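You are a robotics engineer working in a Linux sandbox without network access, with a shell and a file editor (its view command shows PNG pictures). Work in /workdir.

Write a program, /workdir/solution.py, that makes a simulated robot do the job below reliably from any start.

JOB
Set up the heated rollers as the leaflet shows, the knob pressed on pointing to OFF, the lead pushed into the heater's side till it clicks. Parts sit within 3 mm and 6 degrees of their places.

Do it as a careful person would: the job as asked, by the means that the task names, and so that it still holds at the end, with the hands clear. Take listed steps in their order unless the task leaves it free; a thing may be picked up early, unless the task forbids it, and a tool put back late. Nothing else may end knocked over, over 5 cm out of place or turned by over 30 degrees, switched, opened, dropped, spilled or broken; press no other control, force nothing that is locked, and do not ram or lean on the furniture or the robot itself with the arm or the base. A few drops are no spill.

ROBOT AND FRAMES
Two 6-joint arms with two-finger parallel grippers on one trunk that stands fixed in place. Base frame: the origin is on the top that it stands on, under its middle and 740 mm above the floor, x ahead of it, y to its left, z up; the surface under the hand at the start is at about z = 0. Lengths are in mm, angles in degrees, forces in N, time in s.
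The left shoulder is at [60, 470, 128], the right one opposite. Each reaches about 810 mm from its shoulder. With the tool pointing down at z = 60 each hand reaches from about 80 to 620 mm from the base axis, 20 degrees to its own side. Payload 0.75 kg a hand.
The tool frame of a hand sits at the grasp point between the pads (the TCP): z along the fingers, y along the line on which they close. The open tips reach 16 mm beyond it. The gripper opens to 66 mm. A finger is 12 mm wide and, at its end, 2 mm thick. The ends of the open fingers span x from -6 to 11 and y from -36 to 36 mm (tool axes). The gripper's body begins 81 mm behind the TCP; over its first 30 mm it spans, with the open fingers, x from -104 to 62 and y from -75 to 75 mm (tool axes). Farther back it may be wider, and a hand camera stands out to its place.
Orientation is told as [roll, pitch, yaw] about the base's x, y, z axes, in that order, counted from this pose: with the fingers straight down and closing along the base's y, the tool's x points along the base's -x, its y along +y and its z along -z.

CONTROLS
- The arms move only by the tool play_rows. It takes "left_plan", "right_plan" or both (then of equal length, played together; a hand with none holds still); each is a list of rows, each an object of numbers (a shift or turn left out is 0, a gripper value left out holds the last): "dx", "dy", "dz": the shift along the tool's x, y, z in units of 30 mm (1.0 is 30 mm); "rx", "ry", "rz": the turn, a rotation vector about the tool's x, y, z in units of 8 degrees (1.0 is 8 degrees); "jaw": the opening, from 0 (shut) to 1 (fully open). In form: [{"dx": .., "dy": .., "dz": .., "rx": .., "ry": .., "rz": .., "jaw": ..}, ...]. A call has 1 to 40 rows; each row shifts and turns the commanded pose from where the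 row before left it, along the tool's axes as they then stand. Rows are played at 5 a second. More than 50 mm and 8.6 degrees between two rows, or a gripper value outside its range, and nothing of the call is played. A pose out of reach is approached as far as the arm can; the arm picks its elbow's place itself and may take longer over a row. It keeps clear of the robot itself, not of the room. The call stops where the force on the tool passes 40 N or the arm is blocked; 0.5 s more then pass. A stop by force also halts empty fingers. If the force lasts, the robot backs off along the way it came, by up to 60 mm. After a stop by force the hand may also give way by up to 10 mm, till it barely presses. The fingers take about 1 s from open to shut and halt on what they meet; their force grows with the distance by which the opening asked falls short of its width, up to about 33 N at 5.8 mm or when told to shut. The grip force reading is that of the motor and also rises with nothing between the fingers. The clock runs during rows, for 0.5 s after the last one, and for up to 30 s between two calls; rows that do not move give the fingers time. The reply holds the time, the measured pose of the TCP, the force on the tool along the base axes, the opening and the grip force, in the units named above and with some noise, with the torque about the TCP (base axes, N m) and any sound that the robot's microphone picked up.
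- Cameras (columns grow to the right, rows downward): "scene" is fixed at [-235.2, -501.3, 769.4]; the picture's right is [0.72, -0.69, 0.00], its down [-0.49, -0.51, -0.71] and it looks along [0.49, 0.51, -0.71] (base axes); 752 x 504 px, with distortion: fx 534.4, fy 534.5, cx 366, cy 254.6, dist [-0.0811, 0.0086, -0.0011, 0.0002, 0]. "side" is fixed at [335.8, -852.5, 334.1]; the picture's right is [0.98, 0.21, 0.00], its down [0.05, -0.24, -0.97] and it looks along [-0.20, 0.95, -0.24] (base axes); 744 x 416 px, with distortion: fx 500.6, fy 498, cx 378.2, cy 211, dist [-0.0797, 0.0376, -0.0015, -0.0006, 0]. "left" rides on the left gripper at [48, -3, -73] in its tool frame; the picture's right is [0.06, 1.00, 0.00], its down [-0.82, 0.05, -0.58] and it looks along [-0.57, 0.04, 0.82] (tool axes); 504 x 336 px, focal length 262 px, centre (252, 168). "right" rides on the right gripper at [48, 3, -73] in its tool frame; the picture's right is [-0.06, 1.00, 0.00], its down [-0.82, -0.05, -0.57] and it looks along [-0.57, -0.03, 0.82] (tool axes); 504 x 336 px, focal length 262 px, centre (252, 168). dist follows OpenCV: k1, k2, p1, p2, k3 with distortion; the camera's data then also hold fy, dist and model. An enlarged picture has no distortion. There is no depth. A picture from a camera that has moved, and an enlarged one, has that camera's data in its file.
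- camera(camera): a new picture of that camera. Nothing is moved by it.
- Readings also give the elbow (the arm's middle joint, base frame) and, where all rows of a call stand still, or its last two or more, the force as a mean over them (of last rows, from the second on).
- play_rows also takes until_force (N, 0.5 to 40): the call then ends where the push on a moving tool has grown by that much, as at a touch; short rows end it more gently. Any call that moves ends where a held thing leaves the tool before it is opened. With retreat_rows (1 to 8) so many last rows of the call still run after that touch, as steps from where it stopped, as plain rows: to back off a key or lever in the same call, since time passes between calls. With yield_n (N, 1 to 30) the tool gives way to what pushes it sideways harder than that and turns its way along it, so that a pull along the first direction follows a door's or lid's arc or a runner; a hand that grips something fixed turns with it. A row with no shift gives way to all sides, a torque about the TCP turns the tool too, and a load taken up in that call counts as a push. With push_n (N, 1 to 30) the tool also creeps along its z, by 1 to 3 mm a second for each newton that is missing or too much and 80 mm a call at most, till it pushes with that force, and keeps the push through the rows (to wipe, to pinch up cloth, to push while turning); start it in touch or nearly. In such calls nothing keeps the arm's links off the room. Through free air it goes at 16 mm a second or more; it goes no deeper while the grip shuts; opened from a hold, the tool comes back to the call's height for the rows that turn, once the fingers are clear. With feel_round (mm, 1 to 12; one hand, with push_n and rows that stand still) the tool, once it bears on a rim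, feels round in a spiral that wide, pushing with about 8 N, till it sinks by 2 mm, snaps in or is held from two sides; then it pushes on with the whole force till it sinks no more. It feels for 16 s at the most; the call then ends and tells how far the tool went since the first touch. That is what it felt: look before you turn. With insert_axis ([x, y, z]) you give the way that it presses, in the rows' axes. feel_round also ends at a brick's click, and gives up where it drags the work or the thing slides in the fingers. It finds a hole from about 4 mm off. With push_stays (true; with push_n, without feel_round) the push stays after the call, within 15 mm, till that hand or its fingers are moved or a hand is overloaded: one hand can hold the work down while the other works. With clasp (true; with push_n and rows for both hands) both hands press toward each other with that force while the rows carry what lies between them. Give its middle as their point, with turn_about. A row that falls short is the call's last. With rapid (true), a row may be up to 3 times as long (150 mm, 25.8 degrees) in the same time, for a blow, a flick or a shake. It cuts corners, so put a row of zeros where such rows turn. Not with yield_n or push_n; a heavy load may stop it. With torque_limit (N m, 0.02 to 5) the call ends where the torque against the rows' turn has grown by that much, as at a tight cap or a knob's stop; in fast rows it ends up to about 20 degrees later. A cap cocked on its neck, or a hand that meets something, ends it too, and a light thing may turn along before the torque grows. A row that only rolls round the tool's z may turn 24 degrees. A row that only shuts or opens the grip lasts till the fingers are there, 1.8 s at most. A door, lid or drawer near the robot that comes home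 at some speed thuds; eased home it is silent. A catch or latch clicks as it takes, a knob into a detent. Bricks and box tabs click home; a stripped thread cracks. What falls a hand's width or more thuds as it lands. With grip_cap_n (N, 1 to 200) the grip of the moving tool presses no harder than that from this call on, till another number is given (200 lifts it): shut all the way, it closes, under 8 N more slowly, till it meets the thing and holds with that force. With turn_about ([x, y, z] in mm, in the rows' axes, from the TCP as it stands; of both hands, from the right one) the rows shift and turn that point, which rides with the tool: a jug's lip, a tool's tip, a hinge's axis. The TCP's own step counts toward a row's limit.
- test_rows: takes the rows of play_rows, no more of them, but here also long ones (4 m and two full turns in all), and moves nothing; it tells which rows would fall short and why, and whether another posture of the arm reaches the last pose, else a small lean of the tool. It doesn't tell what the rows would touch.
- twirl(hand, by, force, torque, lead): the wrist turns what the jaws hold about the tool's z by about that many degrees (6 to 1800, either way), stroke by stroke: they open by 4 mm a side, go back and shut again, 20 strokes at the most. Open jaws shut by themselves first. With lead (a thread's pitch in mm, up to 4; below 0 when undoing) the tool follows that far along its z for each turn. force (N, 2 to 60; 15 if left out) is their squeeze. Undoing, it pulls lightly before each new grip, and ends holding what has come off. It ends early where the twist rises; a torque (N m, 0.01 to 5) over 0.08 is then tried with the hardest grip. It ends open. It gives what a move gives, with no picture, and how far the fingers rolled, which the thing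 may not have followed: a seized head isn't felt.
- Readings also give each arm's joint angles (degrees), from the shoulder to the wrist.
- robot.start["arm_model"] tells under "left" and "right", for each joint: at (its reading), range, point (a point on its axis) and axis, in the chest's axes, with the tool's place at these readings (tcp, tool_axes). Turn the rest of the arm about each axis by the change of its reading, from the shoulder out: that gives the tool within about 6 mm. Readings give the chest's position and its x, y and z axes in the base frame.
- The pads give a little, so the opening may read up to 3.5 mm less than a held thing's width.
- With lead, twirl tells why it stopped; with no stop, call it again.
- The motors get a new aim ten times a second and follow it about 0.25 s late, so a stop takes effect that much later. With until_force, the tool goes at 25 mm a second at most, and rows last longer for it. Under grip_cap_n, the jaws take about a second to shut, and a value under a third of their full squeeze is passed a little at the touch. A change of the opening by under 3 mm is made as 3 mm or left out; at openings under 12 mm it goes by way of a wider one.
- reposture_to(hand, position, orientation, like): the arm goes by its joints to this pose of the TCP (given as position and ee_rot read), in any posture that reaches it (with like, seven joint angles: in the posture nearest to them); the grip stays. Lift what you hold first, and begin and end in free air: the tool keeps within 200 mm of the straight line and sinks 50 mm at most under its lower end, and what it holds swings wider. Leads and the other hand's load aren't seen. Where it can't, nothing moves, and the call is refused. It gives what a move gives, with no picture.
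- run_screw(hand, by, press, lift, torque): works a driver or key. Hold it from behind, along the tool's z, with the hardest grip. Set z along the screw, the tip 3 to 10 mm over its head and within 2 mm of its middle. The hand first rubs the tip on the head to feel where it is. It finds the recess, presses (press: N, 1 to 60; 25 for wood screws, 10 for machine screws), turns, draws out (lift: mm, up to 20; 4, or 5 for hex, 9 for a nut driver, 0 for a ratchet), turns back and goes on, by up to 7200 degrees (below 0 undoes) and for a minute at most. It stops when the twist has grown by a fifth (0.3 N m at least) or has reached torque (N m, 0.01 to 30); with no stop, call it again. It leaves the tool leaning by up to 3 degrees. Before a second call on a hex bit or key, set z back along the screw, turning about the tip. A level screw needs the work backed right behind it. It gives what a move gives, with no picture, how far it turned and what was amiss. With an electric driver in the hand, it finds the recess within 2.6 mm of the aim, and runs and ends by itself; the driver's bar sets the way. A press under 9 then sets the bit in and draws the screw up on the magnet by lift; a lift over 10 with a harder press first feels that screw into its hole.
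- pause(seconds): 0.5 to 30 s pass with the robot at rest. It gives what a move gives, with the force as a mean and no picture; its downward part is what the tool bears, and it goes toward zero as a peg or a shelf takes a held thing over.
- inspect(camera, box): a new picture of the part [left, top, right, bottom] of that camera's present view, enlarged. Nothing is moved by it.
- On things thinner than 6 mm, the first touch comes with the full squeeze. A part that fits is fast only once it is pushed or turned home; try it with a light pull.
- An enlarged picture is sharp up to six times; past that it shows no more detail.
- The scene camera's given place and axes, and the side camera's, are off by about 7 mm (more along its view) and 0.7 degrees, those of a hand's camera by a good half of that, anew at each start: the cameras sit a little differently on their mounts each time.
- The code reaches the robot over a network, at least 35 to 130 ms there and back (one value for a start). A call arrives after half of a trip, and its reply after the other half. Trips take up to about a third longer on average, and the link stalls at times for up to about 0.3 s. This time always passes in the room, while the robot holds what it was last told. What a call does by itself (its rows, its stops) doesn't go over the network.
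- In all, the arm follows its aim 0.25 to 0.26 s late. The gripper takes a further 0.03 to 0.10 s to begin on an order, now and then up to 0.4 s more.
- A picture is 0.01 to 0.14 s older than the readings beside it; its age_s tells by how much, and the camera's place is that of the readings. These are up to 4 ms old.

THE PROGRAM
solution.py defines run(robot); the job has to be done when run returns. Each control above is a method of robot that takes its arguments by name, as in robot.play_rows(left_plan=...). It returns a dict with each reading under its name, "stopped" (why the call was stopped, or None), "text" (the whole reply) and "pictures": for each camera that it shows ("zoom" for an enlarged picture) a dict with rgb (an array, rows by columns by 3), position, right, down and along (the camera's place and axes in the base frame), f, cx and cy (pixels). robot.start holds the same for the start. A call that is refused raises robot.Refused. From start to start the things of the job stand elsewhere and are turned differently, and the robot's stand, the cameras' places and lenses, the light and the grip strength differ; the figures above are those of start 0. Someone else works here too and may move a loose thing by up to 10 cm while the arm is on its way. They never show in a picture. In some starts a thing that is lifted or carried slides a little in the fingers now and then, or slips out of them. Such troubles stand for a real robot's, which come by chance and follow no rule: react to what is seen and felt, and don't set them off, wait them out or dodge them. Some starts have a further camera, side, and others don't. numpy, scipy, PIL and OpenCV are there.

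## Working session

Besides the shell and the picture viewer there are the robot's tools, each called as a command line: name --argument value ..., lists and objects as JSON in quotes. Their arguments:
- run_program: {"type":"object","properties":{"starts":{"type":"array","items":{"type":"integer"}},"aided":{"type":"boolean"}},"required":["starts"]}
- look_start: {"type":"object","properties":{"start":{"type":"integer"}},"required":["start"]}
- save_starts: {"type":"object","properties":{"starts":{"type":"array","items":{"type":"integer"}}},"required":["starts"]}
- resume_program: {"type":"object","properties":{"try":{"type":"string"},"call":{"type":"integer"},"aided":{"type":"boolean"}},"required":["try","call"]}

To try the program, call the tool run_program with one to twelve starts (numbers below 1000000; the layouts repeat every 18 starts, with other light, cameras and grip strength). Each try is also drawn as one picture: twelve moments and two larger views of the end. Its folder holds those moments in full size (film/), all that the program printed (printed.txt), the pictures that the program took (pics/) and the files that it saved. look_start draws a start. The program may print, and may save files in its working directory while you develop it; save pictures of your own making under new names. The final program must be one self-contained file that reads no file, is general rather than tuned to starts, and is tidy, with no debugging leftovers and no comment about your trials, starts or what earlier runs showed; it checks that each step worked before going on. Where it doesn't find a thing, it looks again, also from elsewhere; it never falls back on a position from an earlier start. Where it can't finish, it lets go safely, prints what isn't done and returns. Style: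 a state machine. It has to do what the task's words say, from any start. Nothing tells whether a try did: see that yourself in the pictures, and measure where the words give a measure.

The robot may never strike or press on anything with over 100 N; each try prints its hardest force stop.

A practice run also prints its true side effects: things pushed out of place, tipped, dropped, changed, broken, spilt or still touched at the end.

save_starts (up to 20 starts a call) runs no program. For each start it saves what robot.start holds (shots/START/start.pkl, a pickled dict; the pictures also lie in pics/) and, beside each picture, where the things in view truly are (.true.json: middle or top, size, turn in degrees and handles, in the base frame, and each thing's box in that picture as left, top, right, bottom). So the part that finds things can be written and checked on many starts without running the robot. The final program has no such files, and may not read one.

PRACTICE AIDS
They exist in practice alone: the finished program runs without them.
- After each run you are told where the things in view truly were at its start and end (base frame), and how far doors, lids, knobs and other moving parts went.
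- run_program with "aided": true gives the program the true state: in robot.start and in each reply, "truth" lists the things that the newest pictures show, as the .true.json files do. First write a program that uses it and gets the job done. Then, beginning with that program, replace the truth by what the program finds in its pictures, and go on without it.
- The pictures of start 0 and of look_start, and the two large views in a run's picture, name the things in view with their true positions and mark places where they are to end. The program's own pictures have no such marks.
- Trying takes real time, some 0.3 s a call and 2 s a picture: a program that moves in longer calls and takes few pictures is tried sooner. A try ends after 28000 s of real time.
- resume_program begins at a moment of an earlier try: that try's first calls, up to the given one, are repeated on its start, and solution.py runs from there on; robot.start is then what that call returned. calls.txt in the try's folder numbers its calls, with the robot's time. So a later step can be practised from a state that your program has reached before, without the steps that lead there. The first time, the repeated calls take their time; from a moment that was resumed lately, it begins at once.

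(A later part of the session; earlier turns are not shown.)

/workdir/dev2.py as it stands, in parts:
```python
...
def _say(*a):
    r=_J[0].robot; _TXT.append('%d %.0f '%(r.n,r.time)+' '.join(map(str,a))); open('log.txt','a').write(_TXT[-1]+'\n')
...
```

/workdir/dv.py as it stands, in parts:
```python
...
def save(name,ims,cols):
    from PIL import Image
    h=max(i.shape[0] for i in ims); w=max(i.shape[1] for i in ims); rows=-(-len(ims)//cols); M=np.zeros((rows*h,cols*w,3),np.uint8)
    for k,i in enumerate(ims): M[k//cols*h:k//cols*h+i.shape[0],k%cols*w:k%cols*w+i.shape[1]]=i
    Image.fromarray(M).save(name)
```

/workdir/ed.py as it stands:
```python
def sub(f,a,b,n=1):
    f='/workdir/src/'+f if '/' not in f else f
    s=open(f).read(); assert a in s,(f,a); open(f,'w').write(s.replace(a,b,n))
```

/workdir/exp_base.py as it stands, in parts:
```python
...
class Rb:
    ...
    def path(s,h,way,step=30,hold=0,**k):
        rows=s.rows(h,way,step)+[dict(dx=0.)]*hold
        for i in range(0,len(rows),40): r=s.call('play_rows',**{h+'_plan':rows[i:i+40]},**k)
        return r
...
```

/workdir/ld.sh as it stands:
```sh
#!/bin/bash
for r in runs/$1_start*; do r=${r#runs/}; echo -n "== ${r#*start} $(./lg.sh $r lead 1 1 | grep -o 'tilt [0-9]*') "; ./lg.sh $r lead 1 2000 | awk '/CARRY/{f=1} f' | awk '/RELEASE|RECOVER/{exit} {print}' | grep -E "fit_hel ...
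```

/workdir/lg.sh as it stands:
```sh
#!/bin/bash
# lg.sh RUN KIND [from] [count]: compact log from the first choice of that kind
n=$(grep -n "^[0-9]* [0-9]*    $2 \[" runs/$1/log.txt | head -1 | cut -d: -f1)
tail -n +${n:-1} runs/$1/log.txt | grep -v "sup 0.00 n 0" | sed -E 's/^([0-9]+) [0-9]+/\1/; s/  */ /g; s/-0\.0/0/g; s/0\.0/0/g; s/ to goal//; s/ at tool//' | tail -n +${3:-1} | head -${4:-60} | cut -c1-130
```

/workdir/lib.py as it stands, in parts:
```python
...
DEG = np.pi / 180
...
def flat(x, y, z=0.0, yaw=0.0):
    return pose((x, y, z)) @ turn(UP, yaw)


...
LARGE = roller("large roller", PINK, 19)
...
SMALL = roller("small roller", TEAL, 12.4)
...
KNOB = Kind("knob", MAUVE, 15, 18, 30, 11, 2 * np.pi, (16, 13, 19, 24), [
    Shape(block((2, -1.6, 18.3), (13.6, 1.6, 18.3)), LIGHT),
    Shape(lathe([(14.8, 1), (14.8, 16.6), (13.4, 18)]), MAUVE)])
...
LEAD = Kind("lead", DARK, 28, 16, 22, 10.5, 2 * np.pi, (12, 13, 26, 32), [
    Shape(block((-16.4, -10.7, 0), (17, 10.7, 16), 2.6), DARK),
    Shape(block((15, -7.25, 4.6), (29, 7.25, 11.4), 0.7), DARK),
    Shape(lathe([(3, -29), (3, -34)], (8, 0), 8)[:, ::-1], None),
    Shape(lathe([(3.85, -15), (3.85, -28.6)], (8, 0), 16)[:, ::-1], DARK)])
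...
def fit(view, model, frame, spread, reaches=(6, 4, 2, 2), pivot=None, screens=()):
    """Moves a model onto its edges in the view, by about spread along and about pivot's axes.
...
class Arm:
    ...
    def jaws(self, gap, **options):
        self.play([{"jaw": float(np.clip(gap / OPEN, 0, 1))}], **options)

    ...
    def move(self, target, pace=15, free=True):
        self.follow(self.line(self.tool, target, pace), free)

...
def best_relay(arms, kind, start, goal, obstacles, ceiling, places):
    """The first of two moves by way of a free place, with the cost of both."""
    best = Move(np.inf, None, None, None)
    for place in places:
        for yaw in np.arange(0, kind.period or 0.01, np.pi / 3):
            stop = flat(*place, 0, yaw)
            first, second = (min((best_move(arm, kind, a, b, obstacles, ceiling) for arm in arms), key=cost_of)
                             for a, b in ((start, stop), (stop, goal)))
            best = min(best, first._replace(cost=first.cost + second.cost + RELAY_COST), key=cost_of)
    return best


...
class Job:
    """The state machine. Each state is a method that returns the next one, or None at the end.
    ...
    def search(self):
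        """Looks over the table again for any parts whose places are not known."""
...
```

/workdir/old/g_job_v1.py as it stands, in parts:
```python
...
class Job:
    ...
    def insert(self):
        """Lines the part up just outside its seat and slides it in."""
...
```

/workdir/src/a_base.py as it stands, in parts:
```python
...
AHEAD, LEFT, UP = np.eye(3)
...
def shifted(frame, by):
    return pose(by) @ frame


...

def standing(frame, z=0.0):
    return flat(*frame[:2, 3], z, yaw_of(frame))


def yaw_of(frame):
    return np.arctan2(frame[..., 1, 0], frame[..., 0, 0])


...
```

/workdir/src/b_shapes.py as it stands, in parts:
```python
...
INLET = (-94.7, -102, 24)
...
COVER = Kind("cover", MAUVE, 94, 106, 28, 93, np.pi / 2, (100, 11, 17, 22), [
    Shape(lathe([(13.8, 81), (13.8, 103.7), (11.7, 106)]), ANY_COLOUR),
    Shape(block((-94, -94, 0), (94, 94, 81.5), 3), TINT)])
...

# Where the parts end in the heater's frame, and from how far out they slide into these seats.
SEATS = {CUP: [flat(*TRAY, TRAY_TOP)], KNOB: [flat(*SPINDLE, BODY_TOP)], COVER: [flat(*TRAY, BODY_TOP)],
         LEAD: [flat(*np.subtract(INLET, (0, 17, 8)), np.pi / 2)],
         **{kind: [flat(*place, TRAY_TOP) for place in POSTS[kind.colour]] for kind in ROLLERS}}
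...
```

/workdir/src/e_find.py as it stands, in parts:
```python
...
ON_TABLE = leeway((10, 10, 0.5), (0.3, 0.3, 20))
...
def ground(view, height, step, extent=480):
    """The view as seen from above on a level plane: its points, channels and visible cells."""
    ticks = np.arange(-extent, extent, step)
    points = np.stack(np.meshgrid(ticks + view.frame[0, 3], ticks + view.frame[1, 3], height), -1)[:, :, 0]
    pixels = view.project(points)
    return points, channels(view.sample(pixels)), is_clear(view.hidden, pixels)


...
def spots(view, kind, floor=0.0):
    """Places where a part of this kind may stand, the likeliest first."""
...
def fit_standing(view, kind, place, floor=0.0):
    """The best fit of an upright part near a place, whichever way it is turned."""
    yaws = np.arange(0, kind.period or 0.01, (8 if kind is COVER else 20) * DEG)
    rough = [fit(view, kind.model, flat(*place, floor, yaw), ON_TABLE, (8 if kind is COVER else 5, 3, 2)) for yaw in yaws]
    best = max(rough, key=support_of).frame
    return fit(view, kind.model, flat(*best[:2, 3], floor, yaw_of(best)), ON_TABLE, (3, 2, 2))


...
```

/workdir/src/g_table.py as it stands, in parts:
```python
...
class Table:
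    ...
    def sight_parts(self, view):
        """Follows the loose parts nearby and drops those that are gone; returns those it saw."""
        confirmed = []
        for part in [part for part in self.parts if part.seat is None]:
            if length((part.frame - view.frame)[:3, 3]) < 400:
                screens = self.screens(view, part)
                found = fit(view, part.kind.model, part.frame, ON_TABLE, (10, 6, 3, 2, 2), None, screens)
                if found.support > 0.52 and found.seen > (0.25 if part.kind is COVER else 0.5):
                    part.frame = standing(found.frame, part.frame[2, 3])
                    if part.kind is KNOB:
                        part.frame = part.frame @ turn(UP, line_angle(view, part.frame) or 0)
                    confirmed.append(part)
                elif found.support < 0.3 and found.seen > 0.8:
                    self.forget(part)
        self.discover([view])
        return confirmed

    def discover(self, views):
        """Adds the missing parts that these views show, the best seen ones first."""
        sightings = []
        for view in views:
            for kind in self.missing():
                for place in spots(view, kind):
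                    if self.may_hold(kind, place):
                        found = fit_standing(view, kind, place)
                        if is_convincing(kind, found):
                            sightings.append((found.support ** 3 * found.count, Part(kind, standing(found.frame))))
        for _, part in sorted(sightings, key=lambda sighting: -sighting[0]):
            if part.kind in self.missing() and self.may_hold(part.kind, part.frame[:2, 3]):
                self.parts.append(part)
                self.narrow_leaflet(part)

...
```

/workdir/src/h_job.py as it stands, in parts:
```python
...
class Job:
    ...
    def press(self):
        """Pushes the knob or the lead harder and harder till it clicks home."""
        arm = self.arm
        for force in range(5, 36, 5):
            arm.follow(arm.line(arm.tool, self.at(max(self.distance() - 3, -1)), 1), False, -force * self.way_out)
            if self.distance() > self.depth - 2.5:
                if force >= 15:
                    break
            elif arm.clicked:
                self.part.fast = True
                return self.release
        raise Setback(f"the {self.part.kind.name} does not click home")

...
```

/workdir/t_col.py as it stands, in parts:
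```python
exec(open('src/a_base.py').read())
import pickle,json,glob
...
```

```bash
cd /workdir && cp old/solution_023_final.py solution.py; ./ld.sh 024; ./ld.sh 020 | cut -c1-330; ./lg.sh 024_start108 lead 8 22; cd runs/023_start108/pics; python - <<'E'
import sys; sys.path.insert(0,'/workdir')
from PIL import Image
import numpy as np
ns=[409,411,419,436,444,464,484,493,511,518]
ims=[np.array(Image.open(f'{n}_right.png').crop((130,0,380,240)).resize((400,384),Image.BICUBIC)) for n in ns]
M=np.vstack([np.hstack(ims[:5]),np.hstack(ims[5:])]); M=(255*(M/255.)**.7).astype(np.uint8)
Image.fromarray(M).save('/workdir/v/a.png')
E
```

```text
== 108 tilt 22 H 0.84  [-8.1 196.3 26.5] F-0,0,7  [-8.0 196.3 26.4] F-0,0,14 H 0.77  [-0.1 -22.3 -16.2] F-1,-2,14  [0.5 -11.6 -0.2] F-6,-9,4  [0.4 -11.5 0] F-6,-12,3 [-0.1 -11.0 0.1] F-7,-15,3 [-0.6 -6.7 -0.1] F-4,-10,1 [-0.3 -5.2 -0.2] F-9,-18,2 SNAP [-0.3 -1.0 0] F-5,-13,-1 
== 72 tilt 22 H 0.84  [-9.2 196.3 26.6] F-1,2,11  [-9.1 196.4 26.7] F0,-0,14 H 0.88  [0 -22.3 -15.8] F-1,-5,14  [0.5 -11.5 0.1] F-5,-8,3  [0.5 -11.4 0.1] F-7,-14,5 [-0.4 -9.6 0.2] F-3,-7,0 [-0.4 -6.5 0] F-5,-10,1 [-0.3 -5.3 0.2] F-7,-18,2 SNAP [-0.4 -1.6 0.4] F-3,-12,-1 
== 73 tilt 22 H 0.81  [-8.4 197.5 25.3] F-1,1,9  [-8.4 197.5 25.2] F-0,0,12 H 0.63  [1.5 -21.2 -15.6] F-0,-2,10  [0.7 -11.1 -0.9] F-2,-8,1  [-0.1 -9.0 -0.6] F-3,-9,1 [-0.2 -6.7 -0.4] F-3,-10,-0 [0.1 -4.6 -0.6] F-6,-19,0 [0.1 -4.0 -0.6] F-5,-20,0 SNAP [0 -0.2 -0.6] F-4,-15,-3 
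== 77 tilt 8 H 0.74  [-6.9 195.7 24.3] F0,-0,5  [-6.9 195.6 24.3] F0,-1,12 H 0.75  [-0.2 -24.1 -16.2] F-0,-4,15  [0.5 -12.3 -1.0] F-3,-8,2  [0 -10 -0.3] F-2,-9,0 [0.4 -7.1 -0.5] F-2,-8,-2 [0.6 -5.5 -0.7] F-6,-18,4 [1.0 -4.9 -0.6] F-4,-20,2 SNAP [0.7 -1.1 -0.5] F-5,-19,-0 
== 46 tilt 28 H 0.69  [-11.7 197.8 25.5] F-1,1,14  [-11.8 197.8 25.5] F-0,1,9 H 0.73  [0.7 -22.8 -16.5] F0,-1,7  [0.4 -11.4 0.1] F-5,-11,3  [-0.3 -8.9 0.3] F-3,-10,2 [-0.4 -6.2 0.2] F-4,-13,2 [-0.2 -4.9 0.4] F-9,-21,4 SNAP [-0.3 -0.7 0.4] F-6,-18,0 
== 54 tilt 22 H 0.91  [-8.0 197.1 25.5] F-0,0,6  [-7.9 197.0 25.5] F-2,2,10 H 0.72  [-0.3 -23.4 -16.3] F-3,-5,15  [0.6 -11.4 0] F-5,-7,2  [-0.1 -10.6 -0.2] F-6,-12,4 [-0.2 -10.6 -0.1] F-6,-14,5 [-0.6 -7.5 0.2] F-3,-8,-2 [-0.2 -5.4 0.1] F-5,-15,0 [-0.2 -4.7 0.1] F-8,-21,2 SNAP [-0.3 -0.6 0.2] F-5,-18,-2 
== 55 tilt 22 H 0.91  [-9.5 197.9 25.1] F-1,2,4  [-9.5 198.0 25.0] F0,0,12 H 0.85  [0.5 -21.7 -15.7] F0,-5,15  [0.4 -10.7 -0.1] F-3,-9,4  [0 -9.9 -0.3] F-4,-13,5 [-0.2 -8.5 -0.2] F-2,-11,0 [-0.3 -5.7 -0.2] F-4,-15,-0 [0.1 -4.4 0] F-6,-20,2 SNAP [-0.1 -0.2 -0.2] F-5,-18,-2 
== 56 tilt 22 H 0.88  [-11.2 198.1 26.3] F-1,2,8  [-11.1 198.1 26.3] F1,-0,8 H 0.86  [0.6 -21.8 -15.8] F-1,-1,11  [0.5 -10.9 0.1] F-3,-7,1  [0.3 -10.4 0] F-4,-11,3 [-0.2 -7.3 0.1] F-3,-9,-1 [-0.1 -5.6 -0.2] F-6,-18,0 SNAP [0.1 -1.9 -0.2] F-4,-14,-1 
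== 57 tilt 28 H 0.67  [-11.8 198.5 26.8] F-3,2,12  [-11.7 198.5 26.7] F-0,-0,15 H 0.67  [0.9 -22.4 -16.0] F0,-0,8  [0.7 -11.1 -0.2] F-4,-9,3  [0.8 -11.0 -0.3] F-6,-16,5 [0 -6.5 -0.2] F-3,-10,1 [-0.2 -5.2 -0.2] F-6,-19,2 SNAP [-0.2 -0.9 -0.1] F-4,-14,0 
== 58 tilt 22 H 0.74  [-7.7 196.1 26.9] F-1,1,12  [-7.7 196.1 26.9] F-1,2,12 H 0.62  [-1.1 -22.5 -15.6] F-2,-3,13  [0.1 -10.8 0.2] F-3,-10,2  [-0.1 -10.5 0.1] F-5,-16,7 [-0.3 -7.1 0.2] F-3,-9,0 [-0.1 -5.4 0.2] F-5,-16,2 SNAP [-0.3 -0.3 0.1] F-5,-16,0 
== 59 tilt 8 H 1.00  [-8.1 196.1 23.4] F-0,0,7  [-8.1 196.1 23.4] F0,0,12 H 0.80  [-0.2 -23.1 -15.5] F-1,-5,16  [0.2 -11.4 0.6] F-3,-9,4  [0.3 -11.1 0.5] F-4,-13,6 [0.3 -8.9 0.4] F-3,-10,0 [0.5 -5.8 0.2] F-4,-13,4 [0.7 -4.9 0.2] F-5,-19,0 SNAP [0.6 -0.8 0.1] F-3,-16,-4 
== 60 tilt 22 H 0.84  [-11.1 197.7 24.6] F-0,1,12  [-11.1 197.7 24.6] F-0,-0,12 H 0.67  [-1.4 -23.0 -15.7] F-2,-4,12  [0.5 -11.6 -0.3] F-5,-15,6  [0.1 -10.9 -0.1] F-5,-16,5 [-0.3 -6.8 -0.1] F-3,-9,1 [-0.4 -4.7 -0.1] F-6,-20,4 SNAP [-0.3 -0.6 -0.1] F-5,-16,-0 
== 61 tilt 22 H 0.88  [-9.2 196.5 25.7] F-1,1,11  [-9.2 196.6 25.7] F-1,0,13 H 0.85  [0.5 -22.4 -16.0] F-1,-2,9  [0.8 -11.1 -0.2] F-5,-8,3  [0.2 -10.4 0] F-6,-13,5 [0.1 -7.1 -0.1] F-2,-9,0 [0 -5.2 0] F-6,-17,2 [-0.1 -4.3 -0.1] F-9,-21,2 SNAP [0 -0.3 0] F-6,-21,0 
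== 62 tilt 15 H 0.87  [-7.4 196.1 26.4] F-1,0,10  [-7.5 196.1 26.4] F-1,2,12 H 0.83  [0.4 -22.4 -15.7] F-1,-3,10  [-0.3 -10.5 0.1] F-3,-7,2  [-0.3 -9.3 0.2] F-3,-9,2 [0 -6.5 0.1] F-3,-9,-0 [-0.2 -4.9 0.1] F-5,-16,3 [0 -4.1 0.1] F-7,-21,3 SNAP [0 0.1 -0.1] F-7,-21,1 
== 63 tilt 28 H 0.70  [-10.2 198.3 26.2] F-3,2,11  [-10.2 198.2 26.2] F-1,0,13 H 0.67  [1.3 -22.0 -15.6] F-0,-1,9  [-0.4 -11.0 0.4] F-1,-3,-1  [-0.4 -9.2 0.1] F-3,-7,0 [-0.1 -6.6 0.3] F-4,-8,-0 [-0.4 -4.8 0.2] F-6,-16,2 [-0.4 -3.6 0.1] F-7,-19,2 SNAP [-0.2 0.1 0.1] F-6,-20,-0 
== 64 tilt 22 H 0.88  [-10.6 197.2 25.6] F-2,2,15  [-10.6 197.1 25.6] F-1,3,14 H 0.81  [-0.3 -22.7 -15.9] F-0,-1,9  [-0.5 -10.5 0.2] F-3,-6,0  [-0.5 -8.6 0.1] F-4,-11,2 [-0.3 -5.7 0.2] F-4,-15,1 [-0.2 -4.9 0.2] F-5,-18,2 [-0.3 -3.9 0.2] F-6,-21,3 SNAP [-0.3 0.1 0.2] F-5,-21,-0 
362 GRIP
367 gap 20.8 32.8
368 mv [-27.1 -109.9 -3.2] lag [-0.5 -0.1 0.3]
369 fit_held lead sup 0.81 seen 0.71 [0 0.3 0.6 0.1 0 0] T-me [1.6 0.7 0.6] tilt 90 yaw -0
369 sight_heater sup 0.76 n 28 [-1.4 2.2 -0.3 0 0.5 -0.4]
369 CARRY
370 mv [-1.2 -70.5 -0.6] lag [-1.2 -0.5 -0.6]
371 fit_held lead sup 0.84 seen 0.70 [0 -0.1 0.1 0 0 0.1] T-me [1.0 0.6 0.4] tilt 90 yaw -1
371 sight_heater sup 0.83 n 58 [-1.5 0.7 -0.5 0.1 0.4 -0.4]
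371 sight_heater sup 0.81 n 57 [-0.3 0 0 0 0 -0.1]
371 STEADY
374 mv [-10.2 196.3 42.5] lag [-0.9 -0.6 0.7]
375 push [-8.1 196.3 26.5] lag [1.2 -0.6 1.7] rot [-0.1 -0.2 -0.1] F [-0.5 0.3 7.2] 
376 push [-8.0 196.3 26.4] lag [0.1 0 -0.1] rot [-0.1 -0.1 -0.2] F [-0.7 0.1 14.1] [0 0 -10]
376 HOVER
377 mv [1.2 -29.0 -0.8] lag [1.2 -1.0 -0.8]
378 fit_held lead sup 0.77 seen 0.70 [-0.1 -0.1 -0.1 0 0 0] T-me [0.6 1.1 0.8] tilt 90 yaw 0
378 sight_heater sup 0.89 n 68 [-1.0 0.7 -1.2 0.3 0.4 -0.3]
378 sight_heater sup 0.89 n 68 [-0.3 -0.3 0 0 0 -0.1]
378 GAUGE
379 mv [0.3 -23.1 -10] lag [0.3 0.9 1.0]
380 push [-0.1 -22.3 -16.2] lag [-0.1 1.7 3.8] rot [0.5 0.1 -0.3] F [-1.8 -2.5 14.1] 
```

View /workdir/v/a.png

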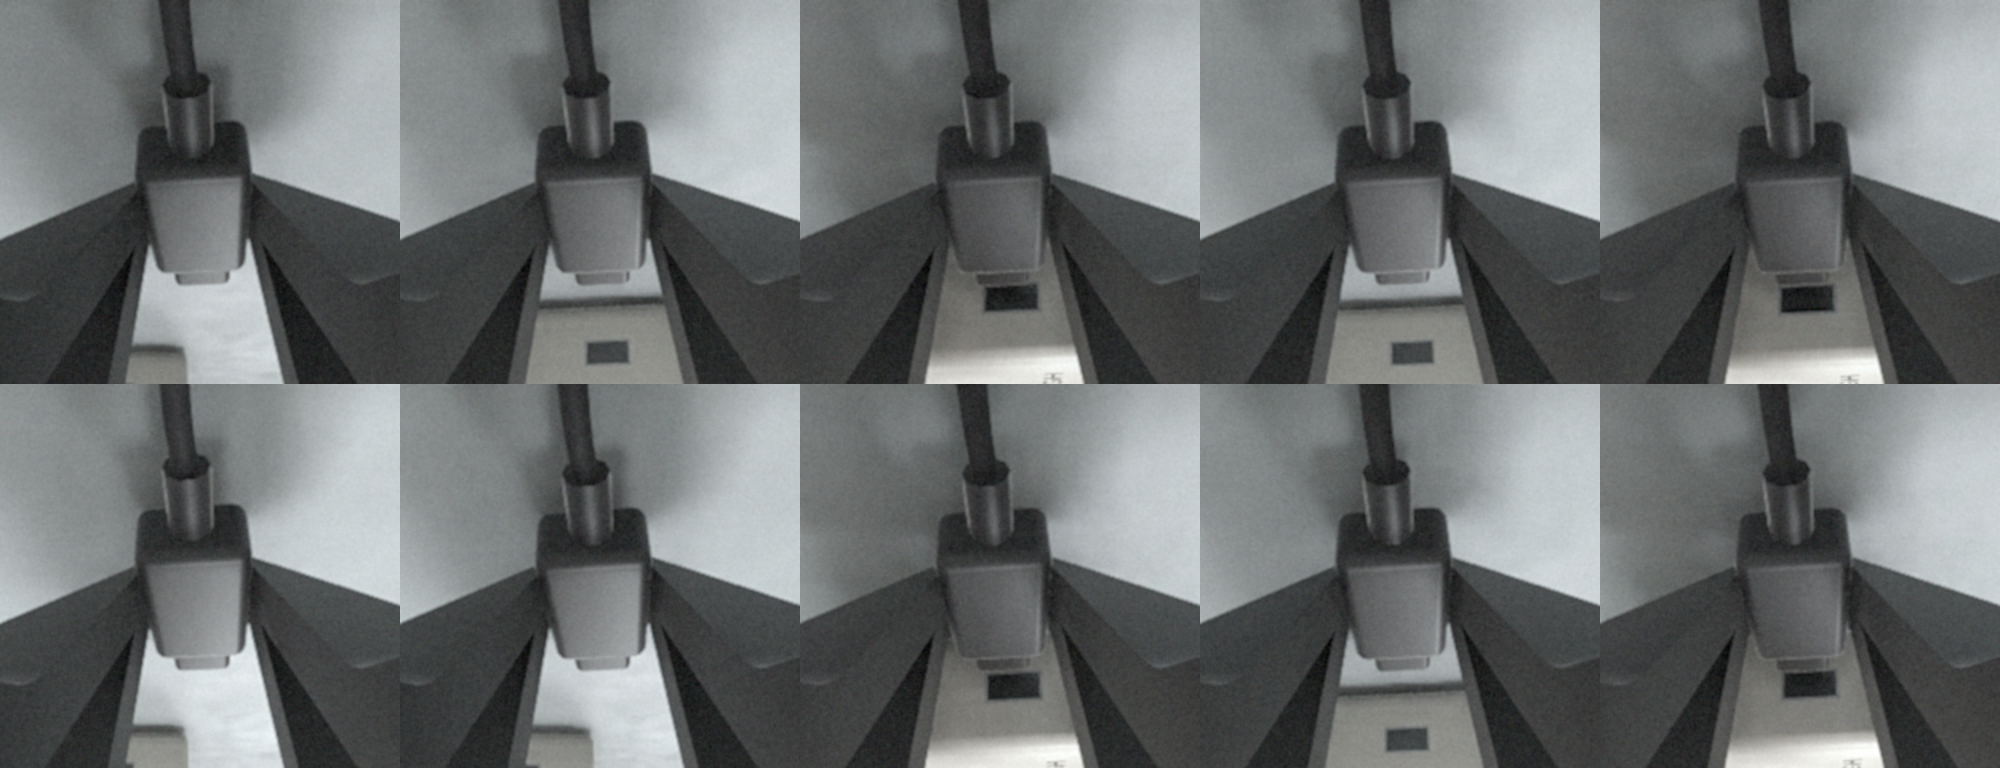

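```bash
cd /workdir && cat > ls2.py <<'E'
import glob,re,sys,numpy as np
E=[]
vec=lambda s:[float(x) for x in s.strip('[]').split()]
for f in sorted(sum([glob.glob(f'runs/{r}_start*/log.txt') for r in sys.argv[1:]],[])):
    on=False; st=None; hov=None; push=[]; res=None
    for l in open(f):
        m=re.match(r'\d+ \d+\s+lead \[.*seat (\S+) (\w+) cost (\S+) tilt (\d+)',l)
        if m: on=True; tilt=int(m[4])
        if not on: continue
        m=re.match(r'\d+ \d+ ([A-Z_]+)$',l)
        if m: st=m[1]
        if st=='HOVER' and 'fit_held' in l and 'T-me' in l: hov=vec(re.search(r'T-me (\[.*?\])',l)[1])
        if st in('ALIGN','PRESS') and 'push' in l: push.append(vec(re.search(r'goal (\[.*?\])',l)[1]))
        if st=='RELEASE' and 'push' in l and res is None: res=vec(re.search(r'goal (\[.*?\])',l)[1])
    if hov and res: E.append([tilt,*hov,*push[0],*res,sum(p[1]<-9.5 for p in push)])
E=np.array(E); np.set_printoptions(precision=2,suppress=True,linewidth=150)
print('tilt, T-me hover, first push, seated, pushes at rim')
for t in sorted(set(E[:,0])): print((E[:,0]==t).sum(),E[E[:,0]==t].mean(0))
print(E.mean(0),E.std(0),sep='\n')
for n in sorted(set(E[:,-1])): e=E[E[:,-1]==n]; print('rim pushes',n,len(e),'first - seated x %.2f z %.2f'%((e[:,4]-e[:,7]).mean(),(e[:,6]-e[:,9]).mean()))
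E
python ls2.py 017 018 020 024
```

```text
tilt, T-me hover, first push, seated, pushes at rim
3 [  8.     0.23   1.5   -0.13   0.43 -11.77  -0.03   0.    -0.83   0.     2.  ]
3 [ 15.     0.33   0.63   0.13   0.2  -10.87   0.1   -0.27  -0.27  -0.03   1.33]
26 [ 22.     0.18   0.9    0.01   0.36 -11.03  -0.09  -0.11  -0.62  -0.13   1.69]
6 [ 28.     0.02   0.77  -0.18   0.4  -11.     0.    -0.13  -0.5   -0.03   1.5 ]
[ 21.29   0.17   0.91  -0.02   0.36 -11.07  -0.06  -0.12  -0.59  -0.1    1.66]
[4.95 0.36 0.68 0.51 0.31 0.38 0.33 0.23 0.46 0.27 0.62]
rim pushes 1.0 16 first - seated x 0.30 z 0.08
rim pushes 2.0 19 first - seated x 0.56 z 0.04
rim pushes 3.0 3 first - seated x 0.83 z -0.20
```

```bash
cd /workdir && python - <<'E'
from ed import sub
sub('b_shapes.py','''# Where the parts end in the heater's frame, and from how far out they slide into these seats.
''','''# Where the parts end in the heater's frame, and from how far out they slide into these seats.
# The lead keeps to the near side of the inlet's play, as the soft arm drifts outward in a push.
''')
sub('b_shapes.py','np.subtract(INLET, (0, 17, 8))','np.subtract(INLET, (0.6, 17, 8))')
sub('h_job.py','range(5, 36, 5)','range(5, 41, 5)')
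sub('h_job.py','if force >= 15:','if force >= 20:')
sub('e_find.py','''    yaws = np.arange(0, kind.period or 0.01, (8 if kind is COVER else 20) * DEG)
    rough = [fit(view, kind.model, flat(*place, floor, yaw), ON_TABLE, (8 if kind is COVER else 5, 3, 2)) for yaw in yaws]
''','''    step, reach = (8, 8) if kind is COVER else (20, 5)
    rough = [fit(view, kind.model, flat(*place, floor, yaw), ON_TABLE, (reach, 3, 2))
             for yaw in np.arange(0, kind.period or 0.01, step * DEG)]
''')
E
grep -n "floor" src/*.py
cat > mg.py <<'E'
import glob,re,sys,numpy as np,collections
S=collections.defaultdict(list)
for f in sorted(sum([glob.glob(f'runs/{r}_start*/log.txt') for r in sys.argv[1:]],[])):
    st=kind=None; n=0
    for l in open(f):
        m=re.match(r'\d+ \d+\s+([a-z ]+) \[.*seat (\S+) (\w+) cost (\S+)',l)
        if m: kind=m[1]; S['cost',kind].append(float(m[4]))
        m=re.match(r'\d+ \d+ ([A-Z_]+)$',l)
        if m:
            if st in('ENTER','LOWER'): S[st+' pushes',kind].append(n)
            if st=='LOWER': S['lower z',kind].append(z)
            st=m[1]; n=0
        if 'push to' in l: n+=1; z=float(re.search(r'goal \[\S+ \S+ (\S+)\]',l)[1])
        m=re.search(r'(is_seated|sight_parts).* sup (\S+)',l)
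        if m and float(m[2])>.3: S[m[1],kind].append(float(m[2]))
        m=re.search(r'gap (\S+)',l)
        if m: S['gap',kind].append(float(m[1]))
for k in sorted(S,key=str): v=np.sort(S[k]); print(*k,len(v),v[:3],np.median(v).round(2),v[-3:])
E
python mg.py 017 018 020 024
```

```text
src/e_find.py:58:def spots(view, kind, floor=0.0):
src/e_find.py:62:    points, levels, clear = ground(view, floor + height, step, 400)
src/e_find.py:86:def fit_standing(view, kind, place, floor=0.0):
src/e_find.py:89:    rough = [fit(view, kind.model, flat(*place, floor, yaw), ON_TABLE, (reach, 3, 2))
src/e_find.py:92:    return fit(view, kind.model, flat(*best[:2, 3], floor, yaw_of(best)), ON_TABLE, (3, 2, 2))
ENTER pushes cover 39 [2 2 2] 2.0 [ 4  7 16]
ENTER pushes knob 39 [1 1 1] 1.0 [5 6 6]
ENTER pushes large roller 114 [1 1 1] 1.0 [3 3 3]
ENTER pushes medium roller 76 [1 1 1] 1.0 [2 2 2]
ENTER pushes pin cup 38 [1 1 1] 1.0 [1 2 2]
ENTER pushes small roller 114 [1 1 1] 1.0 [2 2 2]
LOWER pushes cover 38 [1 1 1] 1.0 [1 1 1]
LOWER pushes large roller 114 [1 1 1] 1.0 [1 1 2]
LOWER pushes medium roller 76 [1 1 1] 1.0 [1 1 1]
LOWER pushes pin cup 38 [1 1 1] 1.0 [1 1 1]
LOWER pushes small roller 114 [1 1 1] 1.0 [1 1 2]
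cost cover 38 [0.1 0.1 0.1] 0.5 [2.6 2.6 2.6]
cost knob 39 [0.3 0.4 0.4] 1.1 [ 6.7  7.  13.9]
cost large roller 122 [0.1 0.1 0.1] 1.6 [10.5 10.5 10.9]
cost lead 76 [3.5 3.5 3.6] 4.65 [21.1 21.8 21.8]
cost medium roller 78 [0.7 0.7 0.7] 1.4 [7.4 7.9 9.8]
cost pin cup 39 [0.1 0.1 0.1] 0.5 [7.1 7.2 7.2]
cost small roller 114 [0.1 0.1 0.1] 0.45 [4.6 4.9 5.5]
gap cover 38 [26.9 26.9 26.9] 27.2 [27.4 27.4 27.4]
gap knob 39 [28.2 28.3 28.3] 28.6 [29.2 29.2 29.2]
gap large roller 117 [33.8 33.8 33.9] 34.5 [35. 35. 35.]
gap lead 38 [20.6 20.7 20.7] 20.9 [21. 21. 21.]
gap medium roller 77 [27.1 27.1 27.1] 27.6 [28. 28. 28.]
gap pin cup 38 [33.9 33.9 33.9] 34.6 [35. 35. 35.]
gap small roller 114 [21.2 21.2 21.3] 21.6 [22.  22.  22.1]
is_seated cover 38 [0.49 0.5  0.56] 0.75 [0.94 0.94 1.  ]
is_seated large roller 114 [1. 1. 1.] 1.0 [1. 1. 1.]
is_seated medium roller 76 [1. 1. 1.] 1.0 [1. 1. 1.]
is_seated pin cup 38 [0.95 1.   1.  ] 1.0 [1. 1. 1.]
is_seated small roller 114 [1. 1. 1.] 1.0 [1. 1. 1.]
lower z cover 38 [-0.6 -0.5 -0.4] 0.1 [0.6 0.8 1.1]
lower z large roller 114 [-1.1 -0.8 -0.8] 0.0 [1.  1.4 1.4]
lower z medium roller 76 [-1.  -0.7 -0.6] 0.0 [0.9 1.1 2.4]
lower z pin cup 38 [-1.  -0.9 -0.9] -0.3 [1.2 1.4 1.4]
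lower z small roller 114 [-1.5 -1.2 -1.2] -0.05 [1.7 1.8 2.2]
sight_parts cover 76 [0.62 0.7  0.76] 0.88 [0.98 0.99 1.  ]
sight_parts knob 78 [0.62 0.66 0.71] 0.91 [1. 1. 1.]
sight_parts large roller 240 [0.4  0.76 0.79] 0.98 [1. 1. 1.]
sight_parts lead 76 [0.82 0.83 0.84] 0.98 [1. 1. 1.]
sight_parts medium roller 154 [0.55 0.91 0.92] 0.97 [1. 1. 1.]
sight_parts pin cup 77 [0.9  0.9  0.92] 1.0 [1. 1. 1.]
sight_parts small roller 228 [0.85 0.85 0.86] 0.98 [1. 1. 1.]
```

```bash
cd /workdir && python mg.py 018 020 024 | grep "is_seated cover"; python - <<'E'
from ed import sub
sub('e_find.py','def spots(view, kind, floor=0.0):','def spots(view, kind):')
sub('e_find.py','ground(view, floor + height, step, 400)','ground(view, height, step, 400)')
sub('e_find.py','def fit_standing(view, kind, place, floor=0.0):','def fit_standing(view, kind, place):')
sub('e_find.py','flat(*place, floor, yaw)','flat(*place, 0, yaw)')
sub('e_find.py','''    best = max(rough, key=support_of).frame
    return fit(view, kind.model, flat(*best[:2, 3], floor, yaw_of(best)), ON_TABLE, (3, 2, 2))''','''    return fit(view, kind.model, standing(max(rough, key=support_of).frame), ON_TABLE, (3, 2, 2))''')
sub('a_base.py','''def standing(frame, z=0.0):
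    return flat(*frame[:2, 3], z, yaw_of(frame))''','''def standing(frame):
    return flat(*frame[:2, 3], 0, yaw_of(frame))''')
sub('g_table.py','standing(found.frame, part.frame[2, 3])','standing(found.frame)')
E
grep -n "standing(" src/*.py | cut -c1-140
cat > inj2.py <<'E'

_ca=Job.carry; _done=set()
def _ca2(s):
    k=s.part.kind
    if k not in _done and k in (SMALL,KNOB,COVER,LEAD,LARGE):
        _done.add(k); _say('   INJECT DROP',k.name); a=s.arm
        a.jaws(k.width+8); a.move(shifted(a.tool,45*UP)); a.jaws(0)
    return _ca(s)
Job.carry=_ca2
E
./build.sh dev.py dev2.py inj2.py
```

```text
is_seated cover 28 [0.49 0.5  0.56] 0.71 [0.94 0.94 1.  ]
src/a_base.py:67:def standing(frame):
src/e_find.py:86:def fit_standing(view, kind, place):
src/e_find.py:91:    return fit(view, kind.model, standing(max(rough, key=support_of).frame), ON_TABLE, (3, 2, 2))
src/f_plan.py:51:        local = apply(inverse(standing(frame)), points)
src/g_table.py:27:        frame = standing(frame)
src/g_table.py:117:                    part.frame = standing(found.frame)
src/g_table.py:133:                        found = fit_standing(view, kind, place)
src/g_table.py:135:                            sightings.append((found.support ** 3 * found.count, Part(kind, standing(found.frame))))
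```

run_program --starts '[65,66,76]' --aided true

```text
start 65: the program ran to its end; ended at 803 s after 556 calls; force stops 0; side effects: none; picture: runs/025_start65/film.png
truly, at the start (base frame, mm): large heated roller middle [388.0, -46.0, 31.0], turned 133.0 degrees; large heated roller middle [325.0, -200.0, 31.0], turned 81.0 degrees; large heated roller middle [154.0, 102.0, 31.0], turned 102.0 degrees; medium heated roller middle [111.0, 18.0, 31.0], turned 168.0 degrees; medium heated roller middle [166.0, 40.0, 31.0], turned -108.0 degrees; small heated roller middle [162.0, -17.0, 31.0], turned -89.0 degrees; small heated roller middle [456.0, -149.0, 31.0], turned 86.0 degrees; small heated roller middle [379.0, -117.0, 31.0], turned 31.0 degrees; pin cup middle [318.0, -72.0, 25.0], turned 75.0 degrees; clear cover middle [387.0, 433.0, 53.0], turned -160.0 degrees; heat knob middle [141.0, 251.0, 9.0], turned -105.0 degrees; lead connector middle [231.0, -89.0, 8.0], turned 1.0 degrees; roller heater middle [353.0, 120.0, 46.0], turned -90.0 degrees; heater lead middle [389.0, -255.0, 3.0]; wide-tooth comb middle [334.0, -342.0, 19.0], turned -90.0 degrees; wooden rest middle [333.0, -365.0, 8.0], turned -90.0 degrees
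truly, at the end (base frame, mm): large heated roller middle [439.0, 178.0, 83.0], turned 141.0 degrees; large heated roller middle [439.0, 62.0, 83.0], turned 117.0 degrees; large heated roller middle [439.0, 120.0, 83.0], turned 147.0 degrees; medium heated roller middle [381.0, 62.0, 83.0], turned -109.0 degrees; medium heated roller middle [381.0, 178.0, 83.0], turned -36.0 degrees; small heated roller middle [323.0, 178.0, 83.0], turned -48.0 degrees; small heated roller middle [323.0, 121.0, 83.0], turned 116.0 degrees; small heated roller middle [323.0, 63.0, 83.0], turned 40.0 degrees; pin cup middle [381.0, 120.0, 77.0], turned 79.0 degrees; clear cover middle [381.0, 120.0, 97.0], turned 180.0 degrees; heat knob middle [246.0, 70.0, 53.0], turned -91.0 degrees; lead connector middle [258.0, 7.0, 24.0], turned 0.0 degrees; coconut oil bottle middle [378.0, -480.0, 54.0], turned -90.0 degrees; oil cap middle [278.0, -485.0, 22.0], turned 90.0 degrees; dripper nozzle middle [278.0, -402.0, 22.0], turned 90.0 degrees; wide-tooth comb middle [334.0, -342.0, 19.0], turned -90.0 degrees
Setback: the large roller is not in the fingers
Setback: the small roller is not in the fingers
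Setback: the knob is not in the fingers
Setback: the cover is not in the fingers
Setback: the lead is not in the fingers
All parts are in their places.

start 66: the program ran to its end; ended at 909 s after 620 calls; force stops 0; side effects: none; picture: runs/025_start66/film.png
truly, at the start (base frame, mm): large heated roller middle [483.0, -107.0, 31.0], turned -100.0 degrees; large heated roller middle [82.0, 26.0, 31.0], turned 106.0 degrees; large heated roller middle [162.0, -165.0, 31.0], turned 26.0 degrees; medium heated roller middle [408.0, -138.0, 31.0], turned 122.0 degrees; medium heated roller middle [291.0, -185.0, 31.0], turned 90.0 degrees; small heated roller middle [326.0, -87.0, 31.0], turned 155.0 degrees; small heated roller middle [453.0, -267.0, 31.0], turned 68.0 degrees; small heated roller middle [331.0, -138.0, 31.0], turned 101.0 degrees; pin cup middle [154.0, 34.0, 25.0], turned -64.0 degrees; clear cover middle [365.0, 329.0, 53.0], turned -126.0 degrees; heat knob middle [197.0, 238.0, 9.0], turned 41.0 degrees; lead connector middle [278.0, -73.0, 8.0], turned -3.0 degrees; roller heater middle [353.0, 70.0, 46.0], turned -90.0 degrees; heater lead middle [426.0, -249.0, 3.0]; wide-tooth comb middle [334.0, -392.0, 19.0], turned -90.0 degrees; roller leaflet middle [630.0, 53.0, 133.0], turned -91.0 degrees
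truly, at the end (base frame, mm): large heated roller middle [439.0, 12.0, 83.0], turned -88.0 degrees; large heated roller middle [439.0, 70.0, 83.0], turned -165.0 degrees; large heated roller middle [439.0, 128.0, 83.0], turned 57.0 degrees; medium heated roller middle [381.0, 13.0, 83.0], turned 125.0 degrees; medium heated roller middle [381.0, 128.0, 83.0], turned 140.0 degrees; small heated roller middle [323.0, 128.0, 83.0], turned 150.0 degrees; small heated roller middle [323.0, 71.0, 83.0], turned 100.0 degrees; small heated roller middle [323.0, 13.0, 83.0], turned 94.0 degrees; pin cup middle [382.0, 70.0, 77.0], turned -70.0 degrees; clear cover middle [382.0, 70.0, 97.0], turned 180.0 degrees; heat knob middle [246.0, 20.0, 53.0], turned -90.0 degrees; lead connector middle [258.0, -43.0, 24.0], turned 0.0 degrees; dripper nozzle middle [278.0, -452.0, 22.0], turned 90.0 degrees; coconut oil bottle middle [378.0, -530.0, 54.0], turned -90.0 degrees; oil cap middle [278.0, -535.0, 22.0], turned 90.0 degrees; wide-tooth comb middle [334.0, -392.0, 19.0], turned -90.0 degrees
Setback: the large roller is not in the fingers
Setback: the small roller is not in the fingers
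Setback: the knob is not in the fingers
Setback: the cover is not in the fingers
Setback: the lead is not in the fingers
All parts are in their places.

start 76: the program ran to its end; ended at 782 s after 529 calls; force stops 0; side effects: none; picture: runs/025_start76/film.png
truly, at the start (base frame, mm): large heated roller middle [231.0, -130.0, 31.0], turned 140.0 degrees; large heated roller middle [91.0, -118.0, 31.0], turned 122.0 degrees; large heated roller middle [290.0, -209.0, 31.0], turned 97.0 degrees; medium heated roller middle [52.0, -219.0, 31.0], turned 102.0 degrees; medium heated roller middle [15.0, -144.0, 31.0], turned 88.0 degrees; small heated roller middle [356.0, -125.0, 31.0], turned 49.0 degrees; small heated roller middle [404.0, -202.0, 31.0], turned -159.0 degrees; small heated roller middle [351.0, -197.0, 31.0], turned 124.0 degrees; pin cup middle [87.0, 22.0, 25.0], turned 7.0 degrees; clear cover middle [337.0, 393.0, 53.0], turned -20.0 degrees; heat knob middle [134.0, 231.0, 9.0], turned 84.0 degrees; lead connector middle [174.0, -184.0, 8.0], turned -7.0 degrees; roller heater middle [303.0, 20.0, 46.0], turned -90.0 degrees; heater lead middle [308.0, -371.0, 3.0]; wide-tooth comb middle [284.0, -442.0, 19.0], turned -90.0 degrees; roller leaflet middle [583.0, 20.0, 133.0], turned -90.0 degrees
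truly, at the end (base frame, mm): large heated roller middle [389.0, 20.0, 83.0], turned 124.0 degrees; large heated roller middle [390.0, 78.0, 83.0], turned 164.0 degrees; large heated roller middle [389.0, -38.0, 83.0], turned 111.0 degrees; medium heated roller middle [331.0, -38.0, 83.0], turned 13.0 degrees; medium heated roller middle [331.0, 78.0, 83.0], turned 75.0 degrees; small heated roller middle [273.0, 78.0, 83.0], turned 62.0 degrees; small heated roller middle [273.0, -38.0, 83.0], turned -104.0 degrees; small heated roller middle [273.0, 20.0, 83.0], turned 154.0 degrees; pin cup middle [331.0, 21.0, 77.0], turned 53.0 degrees; clear cover middle [331.0, 20.0, 97.0], turned -89.0 degrees; heat knob middle [196.0, -30.0, 53.0], turned -90.0 degrees; lead connector middle [208.0, -93.0, 24.0], turned 0.0 degrees; wide-tooth comb middle [284.0, -442.0, 19.0], turned -90.0 degrees; coconut oil bottle middle [328.0, -580.0, 54.0], turned -90.0 degrees; dripper nozzle middle [228.0, -502.0, 22.0], turned 90.0 degrees; wooden rest middle [283.0, -465.0, 8.0], turned -90.0 degrees
Setback: the large roller is not in the fingers
Setback: the small roller is not in the fingers
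Setback: the knob is not in the fingers
Setback: the cover is not in the fingers
Setback: the lead is not in the fingers
All parts are in their places.
```

```bash
cd /workdir && cat build.sh && ./build.sh && cmp solution.py lib.py && echo same && wc -l solution.py && awk 'length>120' solution.py | wc -l && grep -n -i -E "truth|open\(|pickle|\.save|imwrite|debug" solution.py; diff solution.py old/solution_023_final.py
```

```text
#!/bin/bash
# build.sh [dev]: src/*.py -> solution.py (lib.py is always the plain build)
cd /workdir; cat src/[a-z]_*.py > lib.py
if [ -n "$1" ]; then cat lib.py "$@" > solution.py; else cp lib.py solution.py; fi
same
1492 solution.py
0
67,68c67,68
< def standing(frame):
<     return flat(*frame[:2, 3], 0, yaw_of(frame))
---
> def standing(frame, z=0.0):
>     return flat(*frame[:2, 3], z, yaw_of(frame))
191d190
< # The lead keeps to the near side of the inlet's play, as the soft arm drifts outward in a push.
193c192
<          LEAD: [flat(*np.subtract(INLET, (0.6, 17, 8)), np.pi / 2)],
---
>          LEAD: [flat(*np.subtract(INLET, (0, 17, 8)), np.pi / 2)],
680c679
< def spots(view, kind):
---
> def spots(view, kind, floor=0.0):
684c683
<     points, levels, clear = ground(view, height, step, 400)
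---
>     points, levels, clear = ground(view, floor + height, step, 400)
708c707
< def fit_standing(view, kind, place):
---
> def fit_standing(view, kind, place, floor=0.0):
710,713c709,712
<     step, reach = (8, 8) if kind is COVER else (20, 5)
<     rough = [fit(view, kind.model, flat(*place, 0, yaw), ON_TABLE, (reach, 3, 2))
<              for yaw in np.arange(0, kind.period or 0.01, step * DEG)]
<     return fit(view, kind.model, standing(max(rough, key=support_of).frame), ON_TABLE, (3, 2, 2))
---
>     yaws = np.arange(0, kind.period or 0.01, (8 if kind is COVER else 20) * DEG)
>     rough = [fit(view, kind.model, flat(*place, floor, yaw), ON_TABLE, (8 if kind is COVER else 5, 3, 2)) for yaw in yaws]
>     best = max(rough, key=support_of).frame
>     return fit(view, kind.model, flat(*best[:2, 3], floor, yaw_of(best)), ON_TABLE, (3, 2, 2))
995c994
<                     part.frame = standing(found.frame)
---
>                     part.frame = standing(found.frame, part.frame[2, 3])
1417c1416
<         for force in range(5, 41, 5):
---
>         for force in range(5, 36, 5):
1420c1419
<                 if force >= 20:
---
>                 if force >= 15:
```

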